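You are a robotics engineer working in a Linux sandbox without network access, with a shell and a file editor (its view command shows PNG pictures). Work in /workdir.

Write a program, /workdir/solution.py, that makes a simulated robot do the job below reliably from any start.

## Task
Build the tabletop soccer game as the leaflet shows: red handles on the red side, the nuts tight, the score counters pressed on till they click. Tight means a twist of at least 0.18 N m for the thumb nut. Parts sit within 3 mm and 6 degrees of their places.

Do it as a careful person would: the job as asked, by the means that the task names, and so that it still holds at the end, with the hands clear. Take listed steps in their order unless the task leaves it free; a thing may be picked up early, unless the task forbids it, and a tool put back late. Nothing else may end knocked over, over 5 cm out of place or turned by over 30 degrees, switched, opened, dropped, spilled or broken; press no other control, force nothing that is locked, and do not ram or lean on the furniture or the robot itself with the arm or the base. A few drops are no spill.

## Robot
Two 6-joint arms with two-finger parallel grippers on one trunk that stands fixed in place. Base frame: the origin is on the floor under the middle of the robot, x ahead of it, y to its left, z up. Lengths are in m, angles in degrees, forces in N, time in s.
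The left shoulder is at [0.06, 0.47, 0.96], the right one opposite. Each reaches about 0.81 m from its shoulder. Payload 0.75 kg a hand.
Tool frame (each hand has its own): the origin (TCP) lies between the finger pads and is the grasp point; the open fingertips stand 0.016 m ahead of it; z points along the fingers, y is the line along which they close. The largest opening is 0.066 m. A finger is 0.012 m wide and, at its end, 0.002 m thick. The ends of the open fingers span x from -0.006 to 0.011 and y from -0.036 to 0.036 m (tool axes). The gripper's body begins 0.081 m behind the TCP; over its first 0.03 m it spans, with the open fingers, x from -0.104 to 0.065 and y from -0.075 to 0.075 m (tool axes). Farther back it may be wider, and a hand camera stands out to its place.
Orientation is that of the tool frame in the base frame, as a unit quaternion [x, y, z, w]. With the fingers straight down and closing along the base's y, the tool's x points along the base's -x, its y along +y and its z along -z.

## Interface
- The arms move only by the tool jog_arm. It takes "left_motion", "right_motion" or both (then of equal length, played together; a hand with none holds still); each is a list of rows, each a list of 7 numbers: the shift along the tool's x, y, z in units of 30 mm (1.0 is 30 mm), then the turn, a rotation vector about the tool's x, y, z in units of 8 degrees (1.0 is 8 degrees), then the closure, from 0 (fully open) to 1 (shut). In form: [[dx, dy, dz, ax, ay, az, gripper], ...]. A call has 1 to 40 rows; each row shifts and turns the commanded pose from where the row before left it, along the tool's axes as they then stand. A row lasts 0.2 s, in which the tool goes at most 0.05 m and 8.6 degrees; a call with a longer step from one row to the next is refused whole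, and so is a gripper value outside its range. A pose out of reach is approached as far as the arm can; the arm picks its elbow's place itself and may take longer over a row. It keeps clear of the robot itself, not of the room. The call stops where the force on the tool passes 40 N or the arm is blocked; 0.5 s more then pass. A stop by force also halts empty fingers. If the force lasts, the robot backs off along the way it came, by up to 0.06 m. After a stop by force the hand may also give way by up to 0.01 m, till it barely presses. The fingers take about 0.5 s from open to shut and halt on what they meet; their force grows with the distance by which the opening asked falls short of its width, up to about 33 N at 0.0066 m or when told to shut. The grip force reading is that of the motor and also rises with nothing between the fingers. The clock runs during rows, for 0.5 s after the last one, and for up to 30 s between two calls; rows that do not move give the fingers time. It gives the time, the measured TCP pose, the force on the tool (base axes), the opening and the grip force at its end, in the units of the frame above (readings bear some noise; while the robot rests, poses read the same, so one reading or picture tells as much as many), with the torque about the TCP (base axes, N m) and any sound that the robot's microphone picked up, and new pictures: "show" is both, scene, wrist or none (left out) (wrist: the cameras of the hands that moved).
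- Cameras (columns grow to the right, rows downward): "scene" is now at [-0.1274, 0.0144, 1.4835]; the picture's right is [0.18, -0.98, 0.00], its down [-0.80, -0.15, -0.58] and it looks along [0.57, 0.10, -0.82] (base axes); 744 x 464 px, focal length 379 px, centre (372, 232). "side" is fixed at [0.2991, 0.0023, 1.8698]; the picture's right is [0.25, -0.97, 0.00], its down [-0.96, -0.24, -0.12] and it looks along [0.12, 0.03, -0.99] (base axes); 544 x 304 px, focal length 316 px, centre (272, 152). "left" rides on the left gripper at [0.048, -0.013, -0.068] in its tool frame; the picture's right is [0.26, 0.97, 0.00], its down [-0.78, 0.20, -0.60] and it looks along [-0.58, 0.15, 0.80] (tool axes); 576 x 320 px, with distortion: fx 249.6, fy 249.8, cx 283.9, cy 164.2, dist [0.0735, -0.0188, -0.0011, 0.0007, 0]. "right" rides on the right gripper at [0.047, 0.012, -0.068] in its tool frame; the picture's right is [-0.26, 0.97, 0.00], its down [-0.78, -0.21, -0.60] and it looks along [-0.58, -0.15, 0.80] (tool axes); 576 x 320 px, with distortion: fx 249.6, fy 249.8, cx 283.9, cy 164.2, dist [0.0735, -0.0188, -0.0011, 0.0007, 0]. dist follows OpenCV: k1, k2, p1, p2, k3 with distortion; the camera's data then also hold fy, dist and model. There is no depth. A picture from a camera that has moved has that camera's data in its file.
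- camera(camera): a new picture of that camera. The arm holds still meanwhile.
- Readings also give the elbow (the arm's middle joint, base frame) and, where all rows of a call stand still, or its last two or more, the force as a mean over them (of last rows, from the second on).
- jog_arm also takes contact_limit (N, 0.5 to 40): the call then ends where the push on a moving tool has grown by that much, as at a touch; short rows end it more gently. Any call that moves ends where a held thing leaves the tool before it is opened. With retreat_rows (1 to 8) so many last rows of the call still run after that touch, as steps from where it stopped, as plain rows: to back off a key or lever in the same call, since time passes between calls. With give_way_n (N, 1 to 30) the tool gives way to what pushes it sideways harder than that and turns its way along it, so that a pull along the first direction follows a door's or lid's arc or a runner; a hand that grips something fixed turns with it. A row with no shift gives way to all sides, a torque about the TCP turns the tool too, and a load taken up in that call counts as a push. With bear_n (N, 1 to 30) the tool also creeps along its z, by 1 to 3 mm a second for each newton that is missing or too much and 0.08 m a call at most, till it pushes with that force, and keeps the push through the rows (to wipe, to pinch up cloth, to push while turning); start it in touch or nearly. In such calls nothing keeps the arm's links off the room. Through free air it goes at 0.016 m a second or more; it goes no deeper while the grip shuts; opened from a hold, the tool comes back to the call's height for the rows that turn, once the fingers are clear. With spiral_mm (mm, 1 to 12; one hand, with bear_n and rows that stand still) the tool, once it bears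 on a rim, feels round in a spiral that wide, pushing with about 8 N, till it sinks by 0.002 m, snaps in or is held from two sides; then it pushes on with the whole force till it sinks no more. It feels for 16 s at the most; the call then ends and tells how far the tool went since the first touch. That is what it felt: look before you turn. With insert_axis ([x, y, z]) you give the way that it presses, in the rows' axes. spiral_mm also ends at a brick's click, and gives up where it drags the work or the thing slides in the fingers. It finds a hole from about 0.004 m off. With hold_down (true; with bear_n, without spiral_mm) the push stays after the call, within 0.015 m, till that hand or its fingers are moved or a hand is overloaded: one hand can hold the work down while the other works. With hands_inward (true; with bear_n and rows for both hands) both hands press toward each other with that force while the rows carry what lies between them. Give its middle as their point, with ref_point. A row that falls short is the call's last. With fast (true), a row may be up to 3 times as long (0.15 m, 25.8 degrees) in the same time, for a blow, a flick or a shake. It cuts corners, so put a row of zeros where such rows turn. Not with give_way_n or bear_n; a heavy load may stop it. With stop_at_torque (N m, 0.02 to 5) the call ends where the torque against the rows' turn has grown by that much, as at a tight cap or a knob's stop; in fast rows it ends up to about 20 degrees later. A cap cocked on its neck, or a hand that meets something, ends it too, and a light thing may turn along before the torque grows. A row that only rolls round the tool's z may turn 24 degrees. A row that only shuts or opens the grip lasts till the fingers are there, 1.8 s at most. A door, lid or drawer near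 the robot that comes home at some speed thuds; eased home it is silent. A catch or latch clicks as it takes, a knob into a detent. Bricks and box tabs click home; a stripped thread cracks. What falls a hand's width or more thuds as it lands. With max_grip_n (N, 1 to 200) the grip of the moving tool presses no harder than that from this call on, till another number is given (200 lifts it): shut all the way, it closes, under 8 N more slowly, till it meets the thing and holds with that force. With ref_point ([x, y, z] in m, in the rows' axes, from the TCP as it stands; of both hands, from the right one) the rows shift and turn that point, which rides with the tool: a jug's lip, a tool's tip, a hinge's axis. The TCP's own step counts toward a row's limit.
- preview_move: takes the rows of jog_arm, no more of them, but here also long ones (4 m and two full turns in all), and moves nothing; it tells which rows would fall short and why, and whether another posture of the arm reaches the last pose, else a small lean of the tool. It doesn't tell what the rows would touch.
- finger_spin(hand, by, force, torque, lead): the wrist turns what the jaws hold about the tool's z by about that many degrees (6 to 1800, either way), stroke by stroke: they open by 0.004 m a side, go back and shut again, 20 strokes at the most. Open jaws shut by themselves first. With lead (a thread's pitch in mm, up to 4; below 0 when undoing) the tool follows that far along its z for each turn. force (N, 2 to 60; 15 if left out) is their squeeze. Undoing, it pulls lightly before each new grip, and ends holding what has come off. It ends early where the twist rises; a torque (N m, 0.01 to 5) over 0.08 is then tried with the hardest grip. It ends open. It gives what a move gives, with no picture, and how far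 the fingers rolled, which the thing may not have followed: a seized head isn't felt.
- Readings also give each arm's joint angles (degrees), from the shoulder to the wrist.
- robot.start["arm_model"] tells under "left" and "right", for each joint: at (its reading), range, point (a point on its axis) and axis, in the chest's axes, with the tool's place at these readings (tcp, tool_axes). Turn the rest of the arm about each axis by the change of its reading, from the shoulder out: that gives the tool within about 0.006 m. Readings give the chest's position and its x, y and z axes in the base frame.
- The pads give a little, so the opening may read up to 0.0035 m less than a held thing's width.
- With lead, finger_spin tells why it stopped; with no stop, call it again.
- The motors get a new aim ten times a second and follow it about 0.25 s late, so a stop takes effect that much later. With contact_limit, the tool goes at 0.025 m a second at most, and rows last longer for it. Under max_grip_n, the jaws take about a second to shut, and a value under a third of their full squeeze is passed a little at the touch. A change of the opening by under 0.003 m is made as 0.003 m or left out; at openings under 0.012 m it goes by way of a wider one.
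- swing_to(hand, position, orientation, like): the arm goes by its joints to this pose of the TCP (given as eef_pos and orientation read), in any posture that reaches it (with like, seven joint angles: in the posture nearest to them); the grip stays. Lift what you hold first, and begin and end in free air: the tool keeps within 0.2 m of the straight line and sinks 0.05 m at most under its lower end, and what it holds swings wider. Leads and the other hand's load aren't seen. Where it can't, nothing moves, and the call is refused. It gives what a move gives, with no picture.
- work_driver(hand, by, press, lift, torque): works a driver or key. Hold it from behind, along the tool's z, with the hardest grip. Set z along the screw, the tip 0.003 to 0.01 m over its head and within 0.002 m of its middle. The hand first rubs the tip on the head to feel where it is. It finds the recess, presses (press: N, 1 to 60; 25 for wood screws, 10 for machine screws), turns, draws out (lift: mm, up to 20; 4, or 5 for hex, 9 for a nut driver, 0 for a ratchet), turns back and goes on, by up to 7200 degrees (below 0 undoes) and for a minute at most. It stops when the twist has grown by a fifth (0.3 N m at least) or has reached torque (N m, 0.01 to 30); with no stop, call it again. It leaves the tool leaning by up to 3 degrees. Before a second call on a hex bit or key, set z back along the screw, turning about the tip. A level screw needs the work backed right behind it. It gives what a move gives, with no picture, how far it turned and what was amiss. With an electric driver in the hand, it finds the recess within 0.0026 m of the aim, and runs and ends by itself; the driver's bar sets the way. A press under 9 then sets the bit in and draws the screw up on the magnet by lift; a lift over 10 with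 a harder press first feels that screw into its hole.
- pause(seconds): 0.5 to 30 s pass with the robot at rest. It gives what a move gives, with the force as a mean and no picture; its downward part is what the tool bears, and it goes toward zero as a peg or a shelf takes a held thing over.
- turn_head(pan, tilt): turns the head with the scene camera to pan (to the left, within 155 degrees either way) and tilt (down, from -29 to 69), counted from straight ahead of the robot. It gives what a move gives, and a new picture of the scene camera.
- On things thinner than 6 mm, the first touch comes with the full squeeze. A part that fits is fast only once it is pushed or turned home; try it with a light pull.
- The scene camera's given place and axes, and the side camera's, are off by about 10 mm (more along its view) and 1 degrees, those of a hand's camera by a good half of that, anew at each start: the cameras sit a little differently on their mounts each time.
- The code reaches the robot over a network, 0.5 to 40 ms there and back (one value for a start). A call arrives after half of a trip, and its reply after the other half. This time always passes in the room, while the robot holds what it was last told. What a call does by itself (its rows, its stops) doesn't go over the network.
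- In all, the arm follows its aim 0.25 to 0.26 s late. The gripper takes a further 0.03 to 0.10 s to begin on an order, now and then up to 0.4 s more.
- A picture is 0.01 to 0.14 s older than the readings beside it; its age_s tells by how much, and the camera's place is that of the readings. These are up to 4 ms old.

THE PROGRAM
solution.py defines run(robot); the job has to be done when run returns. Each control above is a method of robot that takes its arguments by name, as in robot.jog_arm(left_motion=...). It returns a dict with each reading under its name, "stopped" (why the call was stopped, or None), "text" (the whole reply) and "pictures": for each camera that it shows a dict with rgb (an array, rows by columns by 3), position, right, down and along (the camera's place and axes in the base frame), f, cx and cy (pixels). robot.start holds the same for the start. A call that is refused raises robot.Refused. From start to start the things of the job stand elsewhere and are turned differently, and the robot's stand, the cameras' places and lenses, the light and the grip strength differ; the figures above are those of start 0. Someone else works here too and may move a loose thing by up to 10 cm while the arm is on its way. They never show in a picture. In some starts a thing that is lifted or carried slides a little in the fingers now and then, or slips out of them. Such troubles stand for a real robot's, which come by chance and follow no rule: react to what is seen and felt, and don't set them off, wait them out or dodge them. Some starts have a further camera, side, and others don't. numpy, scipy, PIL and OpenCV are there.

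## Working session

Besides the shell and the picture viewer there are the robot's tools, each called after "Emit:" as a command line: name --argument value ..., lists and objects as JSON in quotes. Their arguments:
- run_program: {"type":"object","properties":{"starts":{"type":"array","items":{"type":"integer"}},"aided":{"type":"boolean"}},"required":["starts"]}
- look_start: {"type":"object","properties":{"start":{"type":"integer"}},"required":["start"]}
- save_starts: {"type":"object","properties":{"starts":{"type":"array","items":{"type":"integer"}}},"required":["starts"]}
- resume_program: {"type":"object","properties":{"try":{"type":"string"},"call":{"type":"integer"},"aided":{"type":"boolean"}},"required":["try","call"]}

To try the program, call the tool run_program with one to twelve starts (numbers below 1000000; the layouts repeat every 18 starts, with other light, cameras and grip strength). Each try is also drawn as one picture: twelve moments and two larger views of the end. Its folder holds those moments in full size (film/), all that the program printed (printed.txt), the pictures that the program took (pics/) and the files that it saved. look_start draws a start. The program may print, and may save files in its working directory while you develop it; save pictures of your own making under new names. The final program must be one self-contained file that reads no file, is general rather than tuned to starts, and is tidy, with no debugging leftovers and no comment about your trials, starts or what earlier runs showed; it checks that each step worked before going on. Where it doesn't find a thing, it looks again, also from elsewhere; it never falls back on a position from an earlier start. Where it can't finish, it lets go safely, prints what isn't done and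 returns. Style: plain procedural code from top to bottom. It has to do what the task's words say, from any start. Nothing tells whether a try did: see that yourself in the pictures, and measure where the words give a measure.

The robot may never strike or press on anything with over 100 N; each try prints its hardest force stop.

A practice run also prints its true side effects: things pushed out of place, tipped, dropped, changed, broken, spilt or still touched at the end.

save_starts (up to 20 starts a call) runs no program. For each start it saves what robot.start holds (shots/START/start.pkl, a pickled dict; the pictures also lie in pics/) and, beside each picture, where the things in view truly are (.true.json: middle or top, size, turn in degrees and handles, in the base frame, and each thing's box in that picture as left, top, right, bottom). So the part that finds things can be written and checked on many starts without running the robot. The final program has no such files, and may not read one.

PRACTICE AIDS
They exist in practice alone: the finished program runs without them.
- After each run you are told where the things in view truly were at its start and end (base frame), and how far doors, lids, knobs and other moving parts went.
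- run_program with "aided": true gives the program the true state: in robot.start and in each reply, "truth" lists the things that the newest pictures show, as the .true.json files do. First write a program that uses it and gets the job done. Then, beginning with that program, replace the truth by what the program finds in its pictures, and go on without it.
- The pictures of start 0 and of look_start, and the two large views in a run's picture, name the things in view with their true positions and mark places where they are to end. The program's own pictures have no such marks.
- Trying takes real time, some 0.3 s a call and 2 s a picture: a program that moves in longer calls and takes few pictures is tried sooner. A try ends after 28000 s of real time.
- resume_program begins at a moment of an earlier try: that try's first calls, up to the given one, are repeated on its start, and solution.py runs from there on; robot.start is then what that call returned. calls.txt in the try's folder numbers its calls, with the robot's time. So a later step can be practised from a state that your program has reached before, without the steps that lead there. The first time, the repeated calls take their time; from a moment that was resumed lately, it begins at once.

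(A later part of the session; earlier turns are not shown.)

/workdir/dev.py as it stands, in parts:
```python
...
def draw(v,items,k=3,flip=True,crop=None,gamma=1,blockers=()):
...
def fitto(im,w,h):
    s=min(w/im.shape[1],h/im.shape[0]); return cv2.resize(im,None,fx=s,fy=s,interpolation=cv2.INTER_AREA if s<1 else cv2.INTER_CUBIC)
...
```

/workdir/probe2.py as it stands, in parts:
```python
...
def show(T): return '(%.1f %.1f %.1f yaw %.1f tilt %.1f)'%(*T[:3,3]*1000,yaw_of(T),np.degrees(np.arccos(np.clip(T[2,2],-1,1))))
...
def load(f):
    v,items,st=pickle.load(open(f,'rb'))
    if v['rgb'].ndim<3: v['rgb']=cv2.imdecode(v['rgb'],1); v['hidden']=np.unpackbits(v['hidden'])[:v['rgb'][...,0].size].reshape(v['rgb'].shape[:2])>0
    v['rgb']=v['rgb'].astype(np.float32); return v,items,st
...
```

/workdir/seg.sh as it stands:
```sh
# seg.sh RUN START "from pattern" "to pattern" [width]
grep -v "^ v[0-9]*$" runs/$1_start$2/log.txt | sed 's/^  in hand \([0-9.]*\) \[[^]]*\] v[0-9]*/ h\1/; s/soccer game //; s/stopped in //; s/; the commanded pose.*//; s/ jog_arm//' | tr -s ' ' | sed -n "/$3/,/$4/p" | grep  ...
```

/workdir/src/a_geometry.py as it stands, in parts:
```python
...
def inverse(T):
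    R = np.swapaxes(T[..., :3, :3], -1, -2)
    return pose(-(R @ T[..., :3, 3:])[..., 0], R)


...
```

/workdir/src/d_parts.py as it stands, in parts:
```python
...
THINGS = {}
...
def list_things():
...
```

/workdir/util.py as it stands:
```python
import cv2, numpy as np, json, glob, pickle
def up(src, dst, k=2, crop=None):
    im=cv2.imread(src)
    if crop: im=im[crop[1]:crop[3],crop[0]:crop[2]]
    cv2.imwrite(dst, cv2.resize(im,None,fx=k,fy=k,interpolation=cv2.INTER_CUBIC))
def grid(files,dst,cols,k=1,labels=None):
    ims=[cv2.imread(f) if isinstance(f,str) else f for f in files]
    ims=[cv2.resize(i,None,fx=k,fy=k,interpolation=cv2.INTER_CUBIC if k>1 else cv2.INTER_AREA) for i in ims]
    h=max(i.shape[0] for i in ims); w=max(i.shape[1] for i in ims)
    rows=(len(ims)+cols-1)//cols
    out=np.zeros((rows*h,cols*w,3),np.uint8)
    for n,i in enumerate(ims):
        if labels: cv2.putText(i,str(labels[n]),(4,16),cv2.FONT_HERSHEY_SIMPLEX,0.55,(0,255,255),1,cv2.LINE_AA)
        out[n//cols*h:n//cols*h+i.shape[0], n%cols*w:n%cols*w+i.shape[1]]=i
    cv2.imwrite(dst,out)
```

```bash
cd /workdir && sh seg.sh 037 0 "checkpoint rail_1" "checkpoint nut_1" | grep -vE "TRUE.*(rod|goal|rail)" | head -75
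```

```text
== checkpoint rail_1 call 672 clock 1457.5 cpu 264
look nut 1 1.67 (481.8 -131.0 750.0 yaw -82.5 tilt 2.4)
seating nut 1: across 77.4 above -69.6
plan nut 1 right 0.0 2 0 (364.3 -17.3 820.0 yaw -76.6 tilt 0.0) True
 TRUE 678 thumb nut [ 0.48 -0.19 0.76] 56.0 0 moved 57
 hover 0.64 [ 1.3 8.5 1.2 -39.1 19.9 -2.1]
nut 1: it isn't where it was
look nut 1 1.15 (481.8 -131.0 750.0 yaw -82.5 tilt 2.4)
 seen box 1.35 (478.0 79.7 739.9 yaw 73.2 tilt 0.2) [ 0. 0. -0.]
 seen nut 1 1.78 (480.2 -187.9 749.6 yaw -52.5 tilt 2.7) [ -1. -57. -0.]
look nut 1 1.78 (480.2 -187.9 749.6 yaw -52.5 tilt 2.7)
seating nut 1: across 130.7 above -70.4
plan nut 1 right 0.0 3 0 (364.7 -16.1 820.0 yaw -76.9 tilt 0.0) True
 hover 1.52 [-0.1 -0.2 -0.8 0.3 0.8 -0. ]
 down [ 0.9 0.8 1.5 0.2 -0.2 -0. ] [1.0, 1.3, -0.8]
 shut 0.0259 [1.1, 2.1, -0.2]
 h1.66 box 1.6 [-1.4 -2. -1. 0.3 -0.2 0.2]
 h1.62 box 1.64 [-0. 0.1 0.1 -0. 0. 0. ]
 feel 1.2/8 2.4/9 drift [1.3 2.1]
 h1.65 box 1.61 [ 0. -0.2 -0.1 -0. -0. 0.1]
 try [0. 0.] landed [-2.2 -1.9 10.6] under rim -1.6 [0.5 0.2 0.1]
 feel 0.5/1 1.5/7 3.0/10 drift [0.2 0.6]
 h1.67 box 1.64 [-0.3 -0.3 -0.1 0. -0. 0.1]
 try [0. 0.] landed [-1.1 -0.7 7.7] under rim 1.3 [ 0.7 -0.7 0. ]
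 feel 2.1/5 0.8/4 1.8/8 3.0/10 drift [-0.1 0.7]
 h1.68 box 1.65 [-0.4 -0.5 0.1 0. 0. 0.1]
 try [0. 0.] landed [-1. -0.7 7.5] under rim 1.5 [ 0.8 -0.8 -0. ]
 feel 3.2/2 3.9/11 drift [0.7 0.5]
 h1.61 box 1.65 [ 0.4 -0.3 -0.2 0. -0. -0. ]
 try [0.25 0. ] landed [ 0.6 0.4 10.9] under rim -1.9 [-0. 0.2 0. ]
 feel -1.1/1 -0.0/2 0.4/9 1.8/13 drift [0.5 1. ]
 h1.69 box 1.67 [-0.4 0.3 0. 0. 0. 0. ]
 try [0. 0.] landed [-1.2 -0.8 7.8] under rim 1.2 [ 0.8 -1.2 0.3]
 feel 2.5/3 1.7/5 3.2/8 drift [0.9 1. ]
 h1.67 box 1.67 [-0.1 -0.5 0.1 0. 0. 0. ]
 try [0. 0.] landed [-1.3 -0.9 7.9] under rim 1.1 [ 0.7 -1.3 0. ]
 feel 2.8/9 drift [0.7 0.5]
 h1.6 box 1.63 [ 0.2 -0.1 -0.2 0. -0. 0. ]
 try [0. 0.] landed [-0.2 0.3 11.4] under rim -2.4 [ 0.2 -0.8 0.1]
 feel 3.1/9 drift [0.4 0.3]
 h1.61 box 1.59 [-0.1 -0.1 -0. 0. 0. 0. ]
 try [ 0.5 -0.5] landed [ 0.5 -0.4 11.5] under rim -2.5 [ 0.2 -0.3 0. ]
 feel 0.6/7 1.8/7 3.1/10 drift [-0. 0.1]
 h1.6 box 1.59 [ 0.1 0. -0.1 0. 0. 0. ]
 try [-0.25 1. ] landed [ 0. 0.5 11.4] under rim -2.4 [ 0.1 -0.2 -0.2]
 feel 3.6/15 drift [0.1 0.4]
 h1.63 box 1.58 [-0.4 0.3 -0.1 -0. 0.1 -0. ]
 try [ 0.75 -1. ] landed [ 2.5 -0.6 11.5] under rim -2.5 [ 0.5 -0.1 0.2]
 feel 3.2/9 drift [-0.1 0.1]
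 h1.67 box 1.6 [-0.2 0.1 -0.1 0. 0. 0. ]
 try [ 0.5 -1. ] landed [ 0.9 -0.3 11.5] under rim -2.5 [ 0. -0.4 -0.3]
 feel 3.9/15 drift [ 0.2 -0. ]
 h1.7 box 1.58 [ 0.3 -0.3 -0.1 0. 0.1 -0.1]
 try [-0.75 1.25] landed [-0.4 1.6 11.6] under rim -2.6 [-0.1 -0.1 0.1]
 feel -0.3/5 1.2/3 2.6/4 3.9/6 drift [-0. -0.1]
 h1.65 box 1.59 [ 0.1 -0.2 0.1 -0. 0. -0.1]
 try [ 0.25 -1.5 ] landed [-1.4 -1.1 8.2] under rim 0.8 [ 0.3 -1.3 -0. ]
 feel 4.0/5 drift [ 0.1 -0.1]
 h1.61 box 1.57 [-0.1 -0. -0.1 -0. -0. 0. ]
 try [ 0.5 -1.5] landed [ 1.3 -1.1 11.5] under rim -2.5 [-0.5 -0.4 -1. ]
 feel 3.6/6 drift [0.4 0.4]
 h1.68 box 1.57 [-0. -0.1 0.1 0. -0. -0.1]
 try [-1.25 0.75] landed [-1.2 1. 11.5] under rim -2.5 [-0.1 -0. -0.1]
 feel 3.9/10 drift [0.1 0.2]
 h1.67 box 1.54 [ 0.3 0.2 0. -0. -0. -0. ]
 try [1. 1.25] landed [ 1.7 1.6 11.5] under rim -2.5 [ 0.1 -0.1 -0.1]
 feel 0.4/2 1.1/2 2.4/5 3.6/11 drift [ 0.8 -0.1]
 h1.66 box 1.58 [-0.7 -0.5 0.3 -0. 0.1 0.1]
 try [ 0.25 -1.5 ] landed [-1.2 -0.9 7.8] under rim 1.2 [ 0.4 -1.2 0.1]
 feel 3.3/10 drift [0.6 0.5]
 h1.65 box 1.56 [-0. 0.1 -0. 0. -0. 0. ]
 try [ 0.25 -1.5 ] landed [ 0.1 -1.7 11.2] under rim -2.2 [ 0.1 -0.4 0. ]
 feel 3.5/14 drift [ 0.1 -0.1]
 h1.65 box 1.55 [-0.1 0.1 -0.1 -0. -0. -0. ]
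 try [0.75 1.25] landed [ 1.1 1.6 11.2] under rim -2.2 [-0. -0. -0.7]
```

```bash
cd /workdir && sh seg.sh 037 5 "checkpoint rail_2" "checkpoint nut_3" | grep -vE "TRUE.*(rod|goal|rail)|^ h1" | head -40;  sh seg.sh 037 5 "checkpoint rail_2" "checkpoint nut_3" | grep -A22 "go in"
```

```text
== checkpoint rail_2 call 532 clock 1103.1 cpu 200
look nut 3 1.53 (450.5 -122.2 749.6 yaw 172.6 tilt 1.6)
seating nut 3: across 151.2 above -70.0
plan nut 3 right 0.0 2 0 (256.4 25.7 820.0 yaw 120.1 tilt 0.0) True
 hover 1.55 [ 0.2 -0.4 -0.8 -0.5 -0.7 -0. ]
 down [ 0.9 0.3 0.5 0.2 -0. -0.1] [-0.3, 0.0, -0.2]
 shut 0.0258 [-0.1, 0.2, 0.0]
 feel 1.2/6 2.3/10 drift [0.7 0. ]
 try [0. 0.] landed [-2.3 0. 9.2] under rim -0.2 [0.2 0.3 0.1]
 feel 4.2/15 drift [0.7 0.6]
 try [0. 0.] landed [-0.9 -0.9 12.6] under rim -3.6 [ 1.3 -0.3 0.2]
 feel 4.0/16 drift [0.3 0.1]
 try [0. 0.] landed [-0.9 0.5 12.5] under rim -3.5 [ 0.7 -0.6 0. ]
 feel 3.3/12 drift [0.5 0.8]
 try [0.25 0. ] landed [ 0.1 0.5 12.4] under rim -3.4 [ 0.3 -0.8 0.4]
 feel 3.3/8 drift [0.7 1.1]
 try [ 0.25 -0.25] landed [-0.6 -1.2 12.1] under rim -3.1 [0.5 0.3 0. ]
 feel 3.8/17 drift [0.3 0.6]
 try [ 0.5 -0.25] landed [ 1. 0.2 12.2] under rim -3.2 [ 0.2 -0.8 0.1]
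 feel 3.8/15 drift [0.6 0.8]
 try [ 0.25 -0.25] landed [ 0.2 -0.5 12. ] under rim -3.0 [ 0.5 -0.2 0.2]
 feel 4.0/16 drift [0.3 0.2]
 try [0. 0.75] landed [ 0.2 0.3 12.1] under rim -3.1 [-0. -0.3 -0.1]
 feel 4.1/18 drift [ 0.2 -0.1]
 try [ 1. -1.] landed [ 0.9 -0.2 12. ] under rim -3.0 [ 0.6 -0.4 -0.1]
 feel 4.5/14 drift [ 0.3 -0.5]
 try [0. 1.5] landed [ 0.4 2. 12.2] under rim -3.2 [ 0.6 -0.5 -0. ]
 feel 4.1/15 drift [ 0.2 -0. ]
 try [ 0.75 -1.25] landed [ 1.2 -2.3 12.1] under rim -3.1 [ 0.6 -0.6 0.1]
 feel 4.1/10 drift [ 0.2 -0.1]
 try [-0.75 1. ] landed [-0.9 1.2 12.2] under rim -3.2 [ 0.2 -0.3 0. ]
 feel 4.1/15 drift [0.2 0.1]
 try [ 0.5 -1.25] landed [ 1. -2.2 11.8] under rim -2.8 [ 0.3 -0.2 -0.3]
 feel 4.1/9 drift [0.3 0. ]
 try [1.25 1. ] landed [ 0.9 1.5 11.9] under rim -2.9 [-0.1 0.1 -0.2]
 feel 4.2/15 drift [0.5 0.4]
 try [-0.75 -0.25] landed [-1.3 0.3 11.8] under rim -2.8 [ 0. -0.5 0.1]
 feel 4.1/16 drift [0.2 0. ]
 try [ 0.75 -1. ] landed [-0. -1.7 12.2] under rim -3.2 [ 1. -0.8 0.1]
 feel 3.9/14 drift [ 0. -0.4]
nut 3: it doesn't go in
 h1.55 feel -2.1/1 -1.9/1 -0.8/1 0.3/5 1.6/8 drift [-0.6 1. ]
 set down 4.3
 TRUE 699 thumb nut [ 0.28 -0.04 0.75] 64.0 0 moved 189
look nut 3 1.18 (282.5 -39.6 740.1 yaw 45.2 tilt 0.0)
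 seen box 1.21 (339.0 152.0 737.8 yaw -90.5 tilt 0.9) [ 3. 3. -2.]
 seen nut 3 1.43 (280.5 -40.4 743.5 yaw -142.6 tilt 7.7) [-1. -0. 3.]
look nut 3 1.43 (280.5 -40.4 743.5 yaw -142.6 tilt 7.7)
seating nut 3: across 72.4 above -73.3
plan nut 3 right 0.1 3 5 (256.9 27.7 820.0 yaw 119.5 tilt 0.0) True
 hover 1.27 [ 0.5 1.7 -1.9 0.3 -5.8 0.5]
 down [-0.2 -0.3 0.1 -0. 0. -0.1] [-0.2, -0.1, 0.5]
 shut 0.026 [0.5, 1.9, -0.6]
 h1.2 box 1.54 [-2.3 -1.8 0.8 0.4 -0.3 0.4]
 h1.25 box 1.63 [-0.4 0.3 0.2 0. 0.1 0.1]
 feel 1.4/1 0.6/2 1.7/6 3.2/8 drift [0.2 1.5]
 h1.24 box 1.49 [-0.1 0.2 0. 0.1 0. -0. ]
 try [0. 0.] landed [-2.9 -1.6 9.4] under rim -0.4 [-0.2 0.8 -0.1]
 feel 2.2/3 3.6/10 drift [ 0.1 -0.1]
 h1.41 box 1.55 [ 0.2 -0.1 0.1 -0. 0. 0.1]
 try [0. 0.] landed [0.6 0.2 9.7] under rim -0.7 [0.1 0.1 0.3]
 feel 1.8/14 drift [-0.2 0.1]
 h1.36 box 1.46 [-0.1 -0.2 0. 0. -0. -0. ]
```

```bash
cd /workdir && cat > t.py <<'E'
from dev import *
list_things()
ims=[]
for run,pat,k in (('037_start0','hand_nut_1',3),('037_start5','hand_nut_3',3),('037_start14','hand_nut_4',2),('037_start9','hand_nut_1',2)):
    f=sorted(glob.glob('runs/%s/view_*%s.pkl'%(run,pat)))[k]
    v,items,st=load(f); T=items[0][1]
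    print(f,(inverse(v['tool'])@T)[:3,3]*1000)
    im=draw(v,[(THINGS['nut 1']['model'],T)],5,gamma=.55,crop='auto'); ims.append(fitto(im,600,500))
grid(ims,'v/v.png',2)
E
python t.py; sed -n '/^def nut_solid/,/^$/p' src/d_parts.py; sed -n '/^def refine/,/^def [a-z]*(/p' src/c_vision.py
```

```text
runs/037_start0/view_126_hand_nut_1.pkl [-0.81 -0.23 22.21]
runs/037_start5/view_104_hand_nut_3.pkl [ 1.76 -0.19 19.64]
runs/037_start14/view_141_hand_nut_4.pkl [-0.22  0.39 18.78]
runs/037_start9/view_141_hand_nut_1.pkl [ 0.48  0.01 19.85]
def nut_solid():
    return solid([("black", lathe([(4, 13.4), (15, 13.4)])), ("black", lathe([(0, 8), (5, 8)], sides=12)),
                  ("other", lathe([(-0.05, 3.4), (15.05, 3.4)], sides=12))], rounding=0.8)

def refine(views, model, T, spread, blockers=(), expected=None, reaches=(3, 2, 1.5, 1.5)):
    """Fits the solid's edges to the pictures. Gives the pose, the share of edges met and the pose's information matrix."""
    expected = T if expected is None else expected
    prior = np.linalg.inv(spread @ spread.T)
    for reach in reaches:
        J, offset, clarity = (np.concatenate(c) for c in zip(*[edge_terms(v, model, T, blockers, reach) for v in views]))
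        if len(offset) < 8:
            return T, 0.0, prior
        x, back = np.zeros(6), nudge_between(T, expected)
        for width in (reach, 0.6 * reach, 0.4 * reach, 0.4 * reach):
            weight = 2 * clarity / (1 + ((offset - J @ x) / width) ** 2) ** 2
            information = J.T @ (J * weight[:, None]) + prior
            x = np.linalg.solve(information, J.T @ (weight * offset) + prior @ back)
        met = np.mean((np.abs(offset - J @ x) < 0.8) & (clarity > 0))
        T = nudged(T, x)
    return T, met, information
```

View /workdir/v/v.png

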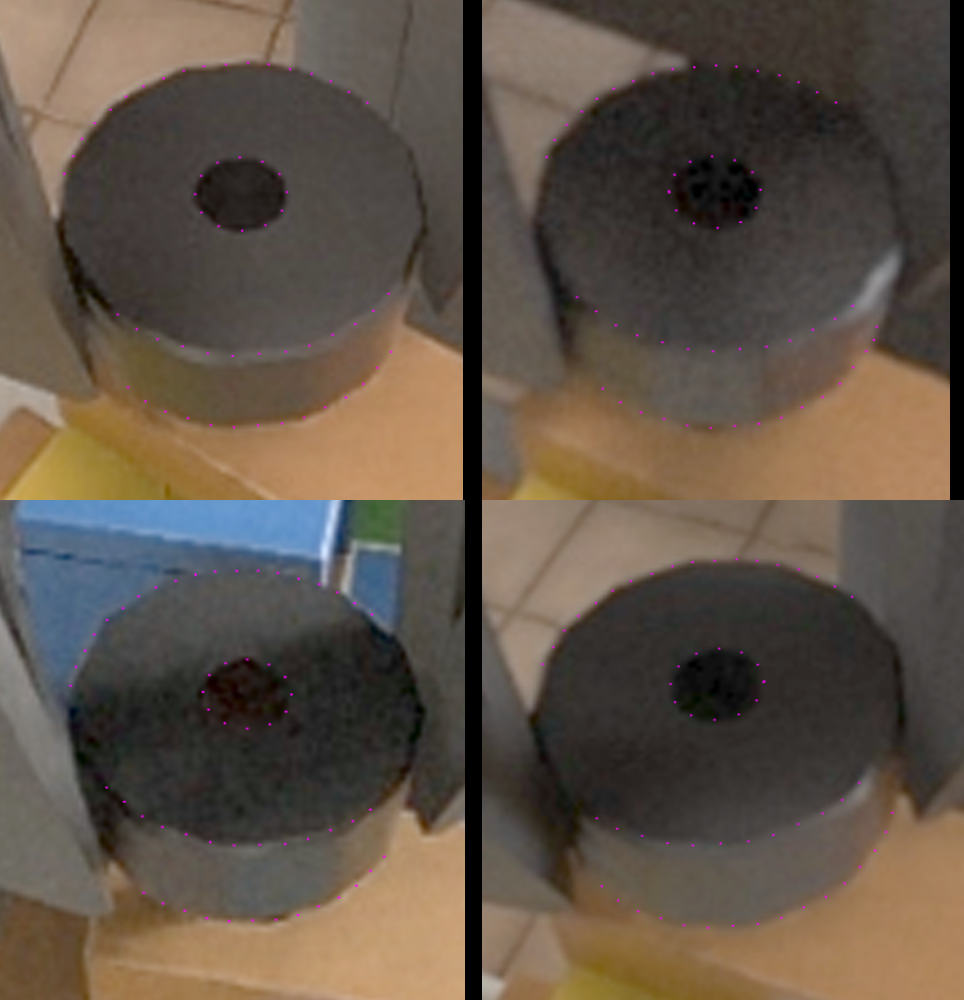

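```bash
cd /workdir && cat > t.py <<'E'
from dev import *
list_things()
ims=[]
for run,ns in (('037_start0',(121,127)),('037_start5',(99,105))):
  for n in ns:
    f=glob.glob('runs/%s/view_%03d*.pkl'%(run,n))[0]
    v,items,st=load(f); T=items[0][1]
    print(f,show(T))
    fit=[(THINGS[n]['model'],T@t['seat']) for n,t in st.items() if t['fitted']]
    im=draw(v,[(THINGS['box']['model'],T)],2,gamma=.7,blockers=fit); ims.append(fitto(im,800,500))
grid(ims,'v/v.png',2)
E
python t.py; sed -n '/^def box_solid/,/^def /p' src/d_parts.py; grep "TRUE.*box" runs/037_start0/log.txt | head; grep "TRUE.*box" runs/037_start5/log.txt | head -5
```

```text
runs/037_start0/view_121_box.pkl (477.1 78.0 739.0 yaw 73.2 tilt 0.4)
runs/037_start0/view_127_box.pkl (476.9 77.5 738.8 yaw 73.4 tilt 0.4)
runs/037_start5/view_099_box.pkl (336.0 149.6 738.5 yaw -90.0 tilt 0.9)
runs/037_start5/view_105_box.pkl (336.0 149.0 738.8 yaw -89.9 tilt 1.0)
def box_solid():
    """+x is the blue end and +y the blue side."""
    pieces = [("brown", block(-167, 167, -87, 87, 0, 10)), ("green", block(-125, 125, -75, 75, 9, 10.05)),
              ("other", block(-0.8, 0.8, -75, 75, 9, 10.1))]
    for s, colour in ((1, "blue"), (-1, "red")):
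        pieces += [("other", block(s * 87.5, s * 125, -35, 35, 9, 10.1)), (colour, block(s * 89, s * 123.5, -33.5, 33.5, 9, 10.15)),
                   (colour, block(-133, 133, s * 76, s * 87.1, 18, 40.5)), ("yellow", block(-137, 137, s * 75, s * 87, 10, 52))]
        cuts = [-137, -95, -32, 32, 95, 137]
        for k in range(5):
            left, right = k > 0, k < 4
            a, b = cuts[k] + 4.6 * left, cuts[k + 1] - 4.6 * right
            side = [(a, 51), (a, 62), (a + 3 * left, 68), (b - 3 * right, 68), (b, 62), (b, 51)]
            pieces.append(("yellow", prism(side, 1, s * 75, s * 87)))
        for t in (1, -1):
            pieces += [("yellow", block(s * a, s * b, t * c, t * d, 10, 68))
                       for a, b, c, d in ((125, 137, 41, 76), (125, 128.6, 36, 42), (133.4, 137, 36, 42))]
            pieces.append(("other", lathe([(67, 2.9), (87.6, 2.9), (89, 2.1)], at=(s * 125, t * 81, 0), sides=12)))
    return solid(pieces)


def goal_solid(colour):
   TRUE 123 soccer game box [0.54 0.04 0.78] 1.0 0 moved 7
   TRUE 124 soccer game box [0.54 0.04 0.78] 1.0 0 moved 5
   TRUE 126 soccer game box [0.54 0.04 0.79] 2.0 0 moved 7
   TRUE 128 soccer game box [0.55 0.05 0.79] 4.0 0 moved 7
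   TRUE 130 soccer game box [0.55 0.06 0.79] 7.0 0 moved 7
   TRUE 132 soccer game box [0.55 0.06 0.78] 10.0 0 moved 6
   TRUE 134 soccer game box [0.55 0.07 0.78] 14.0 0 moved 5
   TRUE 136 soccer game box [0.55 0.07 0.78] 18.0 0 moved 6
   TRUE 139 soccer game box [0.54 0.07 0.79] 26.0 0 moved 8
   TRUE 140 soccer game box [0.54 0.08 0.78] 29.0 0 moved 5
   TRUE 85 soccer game box [0.44 0.14 0.78] -84.0 0 moved 7
   TRUE 86 soccer game box [0.44 0.15 0.79] -85.0 0 moved 4
   TRUE 87 soccer game box [0.43 0.15 0.78] -85.0 0 moved 4
   TRUE 88 soccer game box [0.43 0.15 0.78] -85.0 0 moved 4
   TRUE 89 soccer game box [0.43 0.15 0.79] -86.0 0 moved 5
```

View /workdir/v/v.png

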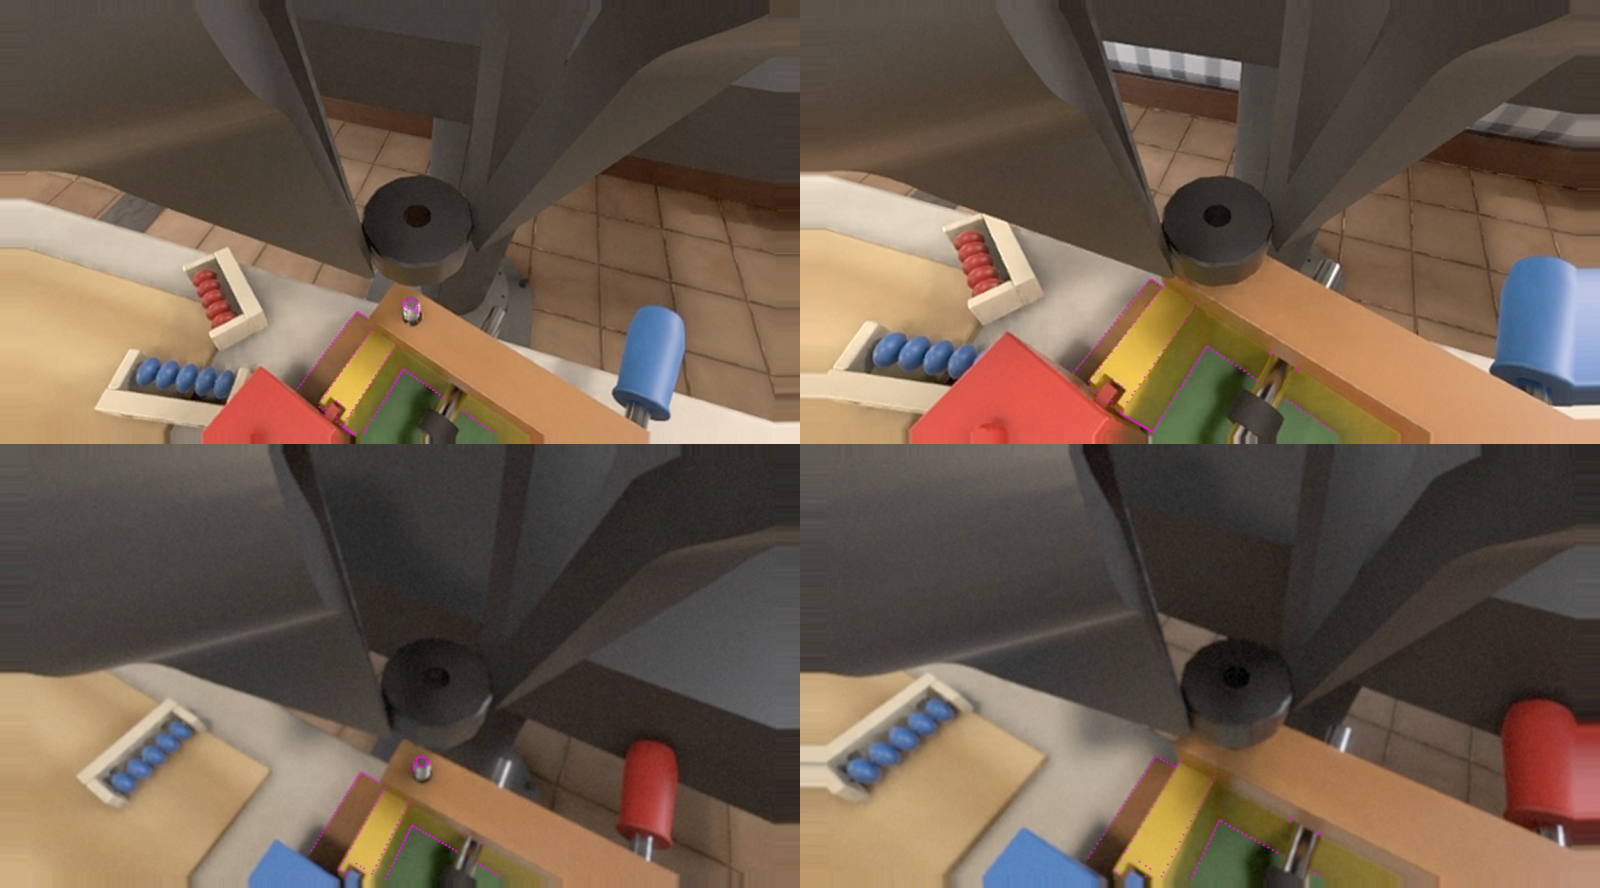

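```bash
cd /workdir && sh seg.sh 037 2 "checkpoint box" "no grasp" | grep -v "^ h1" | head -50; echo; sh seg.sh 037 0 "checkpoint red_goal" "checkpoint blue_goal" | grep -v "^ h1"| head -40
```

```text
== checkpoint box call 136 clock 396.3 cpu 97
look blue goal 1.5 (531.6 -154.3 750.1 yaw -4.7 tilt 0.1)
 seen nut 4 1.74 (637.9 -123.1 745.5 yaw -67.4 tilt 3.5) [ 3. -7. 3.]
seating blue goal: across 243.9 above 0.2
plan blue goal right 0.1 10 10 (369.8 -50.6 750.0 yaw -99.9 tilt 0.0) True
 hover 1.8 [ 1.7 1. -0.5 0.2 -0.6 -0.3]
 down [-0.3 -0.7 1.2 -0.1 0.1 0.2] [0.1, 0.8, -0.3]
 shut 0.037 [-2.2, -1.4, 1.2]
 feel 2.3/0 3.3/2 3.6/2 drift [1. 1.3]
 try [0. 0.] landed [ 2. -0.6 55.2] under rim 2.8 [-0.4 0.1 0. ]
 feel 1.8/2 2.9/2 3.6/2 4.1/3 drift [ 1.1 -0.7]
 try [0. 0.] landed [ 0.6 1.1 56.1] under rim 1.9 [ 0.1 -0.2 0.2]
 feel 2.1/2 1.8/5 3.1/6 drift [ 0.8 -0.6]
 try [-0.25 0. ] landed [-0.8 2.5 58.2] under rim -0.2 [ 0.1 -0.4 0.1]
 feel 2.6/1 3.1/3 2.4/2 3.2/2 3.6/5 drift [2. 0.9]
 try [-0.25 0. ] landed [-1.1 0.4 54.5] under rim 3.5 [-0.2 -0.1 -0.1]
 feel 1.0/3 -0.0/2 1.0/3 1.2/3 2.0/3 0.7/4 drift [ 0.7 -0.4]
 try [ 0. -0.25] landed [-0.2 -0.4 51.3] under rim 6.7 [ 0.1 -0.3 -0.1]
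 feel 1.3/2 0.9/2 0.4/2 1.5/3 0.7/2 0.5/3 2.5/9 5.4/11 drift [ 1.3 -0.6]
 home 0.4 [ 1.2 -0.3 0.5 -0.1 -0.6 -0.1]
 TRUE 231 blue goal [ 0.37 -0.07 0.79] 80.0 0 moved 204
look blue goal 1.76 (370.5 -50.5 750.7 yaw -100.2 tilt 0.4)
 seen box 1.64 (392.8 72.8 739.6 yaw -100.1 tilt 0.4) [ 0. 0. -0.]
seating blue goal: across 0.4 above 0.7
== checkpoint blue_goal call 235 clock 550.5 cpu 119
look red goal 1.55 (620.2 -218.3 750.4 yaw -0.0 tilt 0.3)
seating red goal: across 506.7 above 1.4
plan red goal right 5.1 40 40 (425.5 102.5 750.0 yaw 79.9 tilt 0.0) False
 hover 1.52 [ 0.9 -0.5 0. 0. -0.3 0.6]
 down [16.2 6.1 46.2 1. -4.3 1. ] [3.5, 0.1, 17.2]
red goal: the fingers don't get down beside it
 TRUE 252 red goal [ 0.65 -0.22 0.78] -177.0 10 moved 8
 TRUE 253 red goal [ 0.69 -0.22 0.76] -180.0 90 moved 40
 seen red goal 1.22 (685.4 -184.9 770.9 yaw -179.8 tilt 90.5) [ 26. -2. -15.]
look red goal 1.22 (685.4 -184.9 770.9 yaw -179.8 tilt 90.5)
 seen box 1.6 (392.2 71.9 740.2 yaw -100.1 tilt 0.2) [-0. -1. 0.]
look box 1.6 (392.2 71.9 740.2 yaw -100.1 tilt 0.2)
seating red goal: across 539.8 above -72.2
plan red goal left inf 140 50 (414.1 195.0 750.0 yaw 79.9 tilt 0.0) True
red goal: no grasp reaches it

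== checkpoint red_goal call 264 clock 663.9 cpu 150
look blue goal 1.56 (528.8 -246.6 748.4 yaw 90.8 tilt 0.4)
seating blue goal: across 455.6 above -1.4
plan blue goal right 3.1 20 20 (450.9 20.7 750.2 yaw 133.5 tilt 0.0) False
 hover 1.67 [ 0.4 0.1 0.3 0.5 -0.1 -0.3]
 down [-1.2 -0.5 -1.2 -0.3 0.2 0.1] [-1.1, -1.7, -0.5]
 shut 0.0371 [-1.6, -1.0, -0.5]
 set down 4.1
 TRUE 287 blue goal [0.43 0.03 0.79] -47.0 0 moved 276
look blue goal 1.48 (452.2 18.6 750.1 yaw 132.9 tilt 0.5)
 seen box 1.72 (478.4 77.8 739.4 yaw 73.6 tilt 0.1) [-1. -1. -1.]
seating blue goal: across 222.2 above 1.1
plan blue goal left 0.3 0 0 (513.6 197.7 750.0 yaw 73.6 tilt 0.0) True
 hover 1.59 [-0.4 1.2 0.9 0.1 0. 0.1]
 down [ 0.6 -0.7 2.9 -0.3 -0.2 0.2] [1.6, -1.9, 1.2]
 shut 0.0371 [2.0, -3.1, -0.3]
 [301] ['row 6 (left hand): the held thing left the tool
blue goal: the arm was stopped: row 6 (left hand): the held thing left the tool
 seen blue goal 1.71 (452.4 17.3 750.9 yaw 133.2 tilt 0.9) [ 2. -2. 1.]
look blue goal 1.71 (452.4 17.3 750.9 yaw 133.2 tilt 0.9)
 seen box 1.59 (477.2 78.8 739.2 yaw 73.5 tilt 0.5) [-1. 1. -1.]
seating blue goal: across 224.3 above 3.3
plan blue goal left 1.6 9 10 (512.7 198.7 750.0 yaw 73.5 tilt 0.0) True
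 hover 1.69 [ 0.6 -0.4 0.3 0.6 -1.6 0.2]
 down [ 0.3 -0.6 1.3 0. -0. 0. ] [-0.6, 0.2, -0.4]
 TRUE 323 blue goal [0.44 0.03 0.79] -47.0 1 moved 5
 shut 0.0371 [6.9, -8.6, 3.3]
 feel 1.2/3 0.7/2 -0.1/2 0.5/2 0.2/3 drift [ 0.4 -0.5]
 try [0. 0.] landed [-0.4 0.4 51.4] under rim 6.6 [-0.2 0.2 -0. ]
 feel -1.0/2 0.0/3 0.1/2 0.2/3 0.9/2 0.0/5 2.8/8 5.9/11 drift [ 1.1 -0.1]
 home 0.9 [ 1. -0.3 1. -0.3 -0.1 -0. ]
 TRUE 358 blue goal [0.51 0.22 0.79] -106.0 0 moved 200
look blue goal 1.68 (512.8 199.2 751.4 yaw 73.6 tilt 0.2)
 seen box 1.53 (476.9 78.1 739.9 yaw 73.5 tilt 0.2) [-0. -1. 0.]
seating blue goal: across 1.3 above 2.1
== checkpoint blue_goal call 362 clock 842.1 cpu 173
```

```bash
cd /workdir && sh seg.sh 037 1 "checkpoint red_striker" "checkpoint rail_1" | grep -vE "^ h1|seen box|look box" | head -90
```

```text
== checkpoint red_striker_rod call 376 clock 832.9 cpu 163
look blue striker rod 1.2 (398.5 461.7 790.5 yaw 96.0 tilt 16.1)
seating blue striker rod: across 435.0 above -27.9
plan blue striker rod left 1.9 17 18 (476.1 42.0 796.0 yaw 90.0 tilt 0.0) True
 hover 1.21 [ 0.4 1.1 1.1 0.9 0.5 -0.4]
 down [ 1.5 1.2 11.6 -0.2 -1. -0.8] [-9.1, 2.2, 23.1]
blue striker rod: the fingers don't get down beside it
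look blue striker rod 1.22 (398.9 461.6 790.4 yaw 95.7 tilt 16.2)
seating blue striker rod: across 435.1 above -28.0
plan blue striker rod left 2.6 15 25 (477.5 41.9 796.0 yaw 90.0 tilt 0.0) True
 hover 1.21 [-1.1 1. 0.9 1.2 0.3 -0.3]
 [410] ['row 6 (left hand): the force on the tool passed its limit at 55 N (the readings are from after the ']
blue striker rod: the arm was stopped: row 6 (left hand): the force on the tool passed its limit at 55 N (the readings are from af
look blue striker rod 1.26 (398.1 462.7 791.0 yaw 95.4 tilt 16.2)
seating blue striker rod: across 436.3 above -27.0
plan blue striker rod left 3.8 16 18 (477.2 41.5 796.0 yaw 90.2 tilt 0.0) True
 hover 1.26 [ 0.7 -0.1 0.5 -0.2 0.3 0.2]
 down [ 0.5 0.1 11.8 -0.4 -0.6 -1. ] [-8.4, 3.7, 28.6]
blue striker rod: the fingers don't get down beside it
look blue striker rod 1.21 (398.8 462.0 790.5 yaw 95.7 tilt 16.3)
seating blue striker rod: across 435.8 above -27.6
plan blue striker rod left 4.6 15 25 (477.2 41.5 796.0 yaw 90.1 tilt 0.0) True
 hover 1.21 [-1.1 0.4 0.6 1.3 0.1 -0.3]
 [452] ['row 7 (left hand): the force on the tool passed its limit at 43 N (the readings are from after the ']
blue striker rod: the arm was stopped: row 7 (left hand): the force on the tool passed its limit at 43 N (the readings are from af
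look blue striker rod 1.27 (398.1 463.0 791.0 yaw 95.5 tilt 16.3)
seating blue striker rod: across 436.8 above -27.4
plan blue striker rod left 5.4 40 31 (477.0 41.5 796.0 yaw 90.1 tilt 0.0) True
 hover 1.15 [ 0.3 0. 0.8 -0.2 -0.3 0.2]
 down [-0.3 -0.1 1.7 -0.1 -0. 0.2] [-4.1, -0.9, 0.9]
 shut 0.0068 [2.0, 0.9, 1.5]
 feel -3.6/1 -2.7/2 -1.8/1 -1.7/2 -1.7/2 -2.8/1 -1.4/1 -0.5/3 drift [-0.5 0. ]
 try [0. 0.] landed [-0.6 1. 5.3] under rim 10.7 [ 0. 0.4 -0.2]
 feel -2.7/1 -1.2/3 -0.8/3 0.3/4 1.8/5 3.2/7 drift [-1.3 0.1]
 home -0.3 [-2.5 -0.5 -0.3 0.1 0.7 -0.5]
 TRUE 504 blue striker rod [0.49 0.05 0.79] 90.0 1 moved 429
look blue striker rod 1.31 (474.3 41.5 796.6 yaw 89.9 tilt 1.0)
seating blue striker rod: across 2.0 above 0.9
== checkpoint blue_striker_rod call 508 clock 1143.5 cpu 196
look rail 2 1.66 (470.3 -356.1 755.3 yaw -3.1 tilt 3.0)
seating rail 2: across 486.9 above -53.8
plan rail 2 right 2.8 3 0 (476.4 -233.2 747.5 yaw 0.0 tilt 0.0) False
 hover 1.72 [ 0.2 -1.2 -0.6 -0.8 -0.2 0. ]
 down [-0. -0.8 -0.2 -0.2 0.1 -0.2] [0.1, 0.2, 0.2]
 shut 0.019 [1.5, 0.3, -0.5]
 set down 3.4
 TRUE 533 top rail [ 0.47 -0.23 0.75] 180.0 0 moved 125
look rail 2 1.43 (476.0 -232.0 745.5 yaw -0.1 tilt 1.1)
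seating rail 2: across 370.2 above -62.0
plan rail 2 right 2.8 1 0 (475.2 -232.4 747.5 yaw 0.0 tilt 0.0) False
 hover 1.18 [-0.2 -0.5 1.7 1.7 0.2 -0.1]
 down [-0.3 -0.6 -0.2 -0. -0. 0.1] [2.6, 1.0, -0.2]
 shut 0.0188 [1.5, 0.7, 0.7]
 set down 3.4
look rail 2 1.33 (477.0 -232.1 746.3 yaw -0.1 tilt 0.4)
seating rail 2: across 370.4 above -60.9
plan rail 2 right 1.1 15 15 (394.6 10.7 808.0 yaw -90.1 tilt 0.0) True
 hover 1.48 [ 0.9 0.3 1.1 -0.4 0.2 -0.1]
 down [ 0.2 0.3 0.3 -0.1 -0.1 0.1] [-0.1, 1.1, -0.8]
 shut 0.0193 [1.5, 1.6, 0.3]
 feel 2.0/10 drift [0.5 0. ]
 try [0. 0.] landed [-2.6 -0.5 21.9] under rim -0.9 [ 0.3 0. -0.6]
 feel 1.4/2 -0.1/1 0.0/3 0.2/3 -0.1/2 drift [-1.2 0.3]
 try [0. 0.] landed [ 1.2 -1.2 13.6] under rim 7.4 [-0.3 0.4 0.2]
 feel 0.0/2 -1.2/2 -1.3/2 -0.9/3 0.9/8 3.3/14 drift [-0.3 0.1]
 home 0.8 [-0.1 0.2 0.3 -0.3 0.1 -0.2]
 TRUE 606 top rail [0.39 0.01 0.81] -90.0 0 moved 264
look rail 2 1.71 (394.9 12.2 808.6 yaw -89.8 tilt 1.5)
seating rail 2: across 1.4 above 0.8
== checkpoint rail_2 call 611 clock 1341.0 cpu 218
look rail 1 1.62 (489.8 -405.5 754.7 yaw -0.2 tilt 2.7)
seating rail 1: across 545.5 above -54.4
plan rail 1 right 3.3 3 0 (476.9 -232.0 746.2 yaw 0.1 tilt 0.0) False
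 hover 1.68 [ 0.9 -1.6 -0.7 -1.5 -0.4 0.1]
 down [-0.8 -0.3 0.5 -0. 0.1 0.1] [0.5, -0.5, 0.5]
 shut 0.019 [-1.3, -0.2, 0.5]
 set down 4.4
look rail 1 1.34 (476.5 -229.1 746.3 yaw 0.1 tilt 0.8)
seating rail 1: across 367.7 above -60.2
plan rail 1 right 0.6 20 20 (556.5 10.9 808.0 yaw -90.0 tilt 0.0) True
 hover 1.42 [ 0.5 0.5 0.9 0.7 0.3 -0.1]
 down [ 0.2 -0.2 -0.8 0.2 0. 0.2] [1.5, 0.1, 0.7]
 shut 0.0193 [1.1, 1.0, 0.5]
 feel -1.5/1 -0.7/2 -0.5/1 -0.0/2 -0.1/2 drift [0.3 2.3]
 try [0. 0.] landed [-2.6 0.4 13.3] under rim 7.7 [ 0.6 0.6 -0.1]
 feel 1.6/3 -0.9/1 0.3/3 1.5/4 -0.2/3 0.1/3 2.1/8 4.7/12 drift [1.1 0.1]
 home -0.3 [ 3. 2. 4.4 2.1 0. -0.6]
 TRUE 676 top rail [0.55 0.01 0.82] 90.0 5 moved 165
 seen rail 1 1.6 (559.4 11.9 818.9 yaw -91.2 tilt 4.7) [ 3. 2. 10.]
look rail 1 1.6 (559.4 11.9 818.9 yaw -91.2 tilt 4.7)
```

```bash
cd /workdir && cat > t.py <<'E'
from dev import *
list_things()
ims=[]
for run,pat,k in (('037_start2','hover_red_goal',0),('037_start1','hover_blue_striker_rod',0),('037_start14','hover_red_counter',0),('037_start5','hover_blue_counter',1)):
    f=sorted(glob.glob('runs/%s/view_*%s.pkl'%(run,pat)))[k]
    v,items,st=load(f); T=items[0][1]
    print(f,show(v['tool']),v['joints'])
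    its=[(THINGS[n]['model'],t['T']) for n,t in st.items() if t['T'] is not None]
    im=draw(v,its,2,gamma=.7,blockers=its); ims.append(fitto(im,800,500))
grid(ims,'v/v.png',2)
E
python t.py; sh seg.sh 037 14 "checkpoint nut_2" "XXX" | grep -vE "^ h1|seen box|look box|press|TRUE" | head -70
```

```text
runs/037_start2/view_032_hover_red_goal.pkl (620.5 -183.3 835.5 yaw -179.7 tilt 140.8) [ 34.34  45.37  72.45 -40.25  32.23  62.51]
runs/037_start1/view_062_hover_blue_striker_rod.pkl (401.8 467.4 832.0 yaw -171.4 tilt 163.8) [  8.    15.94 118.13 -17.3   55.44  12.44]
runs/037_start14/view_250_hover_red_counter.pkl (313.8 -117.6 793.1 yaw -93.1 tilt 140.3) [  41.18   25.23  124.23   91.87   28.51 -128.32]
runs/037_start5/view_259_hover_blue_counter.pkl (340.1 -168.9 789.9 yaw 176.4 tilt 177.4) [ 46.57  29.66 103.13  -0.65  52.17  45.04]
== checkpoint nut_2 call 1478 clock 3112.8 cpu 346
 seen blue counter 1.31 (307.9 -239.9 755.4 yaw 53.1 tilt 90.3) [-1. -9. -1.]
look blue counter 1.31 (307.9 -239.9 755.4 yaw 53.1 tilt 90.3)
 seen board 1.62 (439.1 -253.9 738.5 yaw -88.4 tilt 0.2) [-5. -6. -2.]
seating blue counter: across 184.6 above -83.3
plan blue counter right 9.0 1 0 (306.6 -234.7 755.1 yaw 123.8 tilt 90.0) False
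 hover 1.25 [ 0. 0.1 0. -0. -1.1 0.1]
 down [-0.9 0.5 0.2 0. 0.1 0.3] [-1.6, -3.1, 0.4]
 shut 0.0595 [-2.9, -3.6, -0.8]
 set down 4.4
look blue counter 1.19 (307.9 -232.4 755.2 yaw -37.4 tilt 91.1)
 forget red counter (344.0 -114.4 755.1 yaw 41.6 tilt 90.0)
seating blue counter: across 177.9 above -83.4
plan blue counter right 5.2 41 50 (430.9 -24.8 820.0 yaw 122.7 tilt 0.0) False
 hover 1.1 [-0.5 0.3 0.1 -0.2 -0.5 -0.3]
 down [ 0.6 0.4 1.4 0.1 -0.1 -0.1] [-2.3, -0.5, 0.8]
 shut 0.0594 [0.5, 0.1, -0.7]
 set down 9.1
look blue counter 1.27 (429.0 -23.2 824.0 yaw 122.7 tilt 2.4)
 seen red counter 1.2 (316.0 -114.6 740.3 yaw -93.1 tilt 0.6) 
seating blue counter: across 128.0 above 6.4
plan blue counter right 0.1 11 10 (317.6 -68.1 814.0 yaw -116.8 tilt 0.0) True
 hover 1.25 [ 0.4 -0.4 1.5 -0.8 -1.1 0.1]
 down [-0. 1.1 -0.6 0.2 0.3 -0.3] [6.4, 8.8, 0.4]
 shut 0.015 [3.8, 4.6, 0.1]
 goal 1.71 [-2.3 -0.1 1.4 -0.1 -0.7 -0.7]
 goal 1.78 [ 2. 0.5 -0.7 0. 0.1 0. ]
 feel 2.5/2 2.3/2 2.2/3 2.5/4 drift [0.9 0.9]
 goal 1.62 [ 1.1 -0.4 -0.1 0. 0. 0.2]
 try [0. 0.] landed [-0.5 0.6 5. ] under rim 2.0 [0.5 0.3 0.1]
 [1569] ['heard: snap']
look blue counter 1.22 (315.0 -64.5 816.2 yaw -117.3 tilt 2.6)
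seating blue counter: across 1.0 above -0.8
== checkpoint blue_counter call 1575 clock 3317.3 cpu 377
look red counter 1.17 (314.9 -113.6 739.2 yaw -92.9 tilt 0.6)
seating red counter: across 339.0 above -77.8
plan red counter right 5.0 39 40 (298.9 75.5 820.0 yaw -57.1 tilt 0.0) False
 hover 1.12 [ 0.4 0.8 0.4 -0.8 -0.4 -0.4]
 down [ 1.7 1.4 4.6 0.3 -0.4 -0.3] [-3.3, -5.4, 6.8]
red counter: the fingers don't get down beside it
look red counter 1.15 (315.0 -113.5 739.3 yaw -92.7 tilt 0.4)
seating red counter: across 339.6 above -79.5
plan red counter right 4.7 30 30 (287.2 52.0 820.0 yaw -27.0 tilt 0.0) False
 hover 1.23 [-0.6 -0.7 -0.6 0.4 1.4 -0.3]
 down [ 0. 1.3 4.9 0.5 -0.3 0.4] [-2.7, -4.3, 9.8]
red counter: the fingers don't get down beside it
look red counter 1.23 (314.6 -113.9 737.7 yaw -92.8 tilt 0.2)
seating red counter: across 340.4 above -79.4
plan red counter right 6.1 10 10 (287.8 50.9 820.0 yaw -27.0 tilt 0.0) False
 hover 1.11 [ 0.8 0.7 1.1 -0.9 -0.4 -0.5]
 down [ 0.9 3.9 6.9 0.8 -0.2 0.1] [-1.2, -1.2, 8.4]
red counter: the fingers don't get down beside it
look red counter 1.17 (315.1 -113.8 739.5 yaw -92.9 tilt 0.7)
seating red counter: across 340.7 above -77.9
plan red counter right 7.4 9 10 (287.7 52.3 820.0 yaw -26.9 tilt 0.0) False
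 hover 1.11 [ 0.1 0.7 -0.4 -0. 0.1 -0.3]
 down [-0.6 1.5 1.9 0.1 -0.1 0. ] [0.2, 0.2, -0.9]
 shut 0.059 [-0.4, -0.4, 0.1]
 set down 5.2
look red counter 1.19 (288.3 53.2 818.8 yaw -27.7 tilt 0.7)
seating red counter: across 221.1 above 2.2
plan red counter left 0.0 1 0 (449.1 191.1 814.0 yaw -116.9 tilt 0.0) True
 hover 1.29 [ 0.9 0.4 1.1 -0.1 -1.3 0.3]
 down [ 1.6 1.4 -0.6 0.1 -0.1 0.5] [0.3, 0.6, -0.4]
 shut 0.0149 [0.7, 1.3, 0.3]
 goal 1.79 [-1.1 1.6 0.4 0.1 -0.1 -0.4]
 goal 1.56 [-0.3 -0.4 0.3 -0. -0.2 -0.2]
 feel 3.0/2 2.0/3 1.8/2 drift [-0.1 -0.3]
 goal 1.47 [ 0.3 -0.3 -0. 0. 0. 0.2]
 try [0. 0.] landed [-0.1 -0.2 3.6] under rim 3.4 [ 0.3 -0.9 0.1]
```

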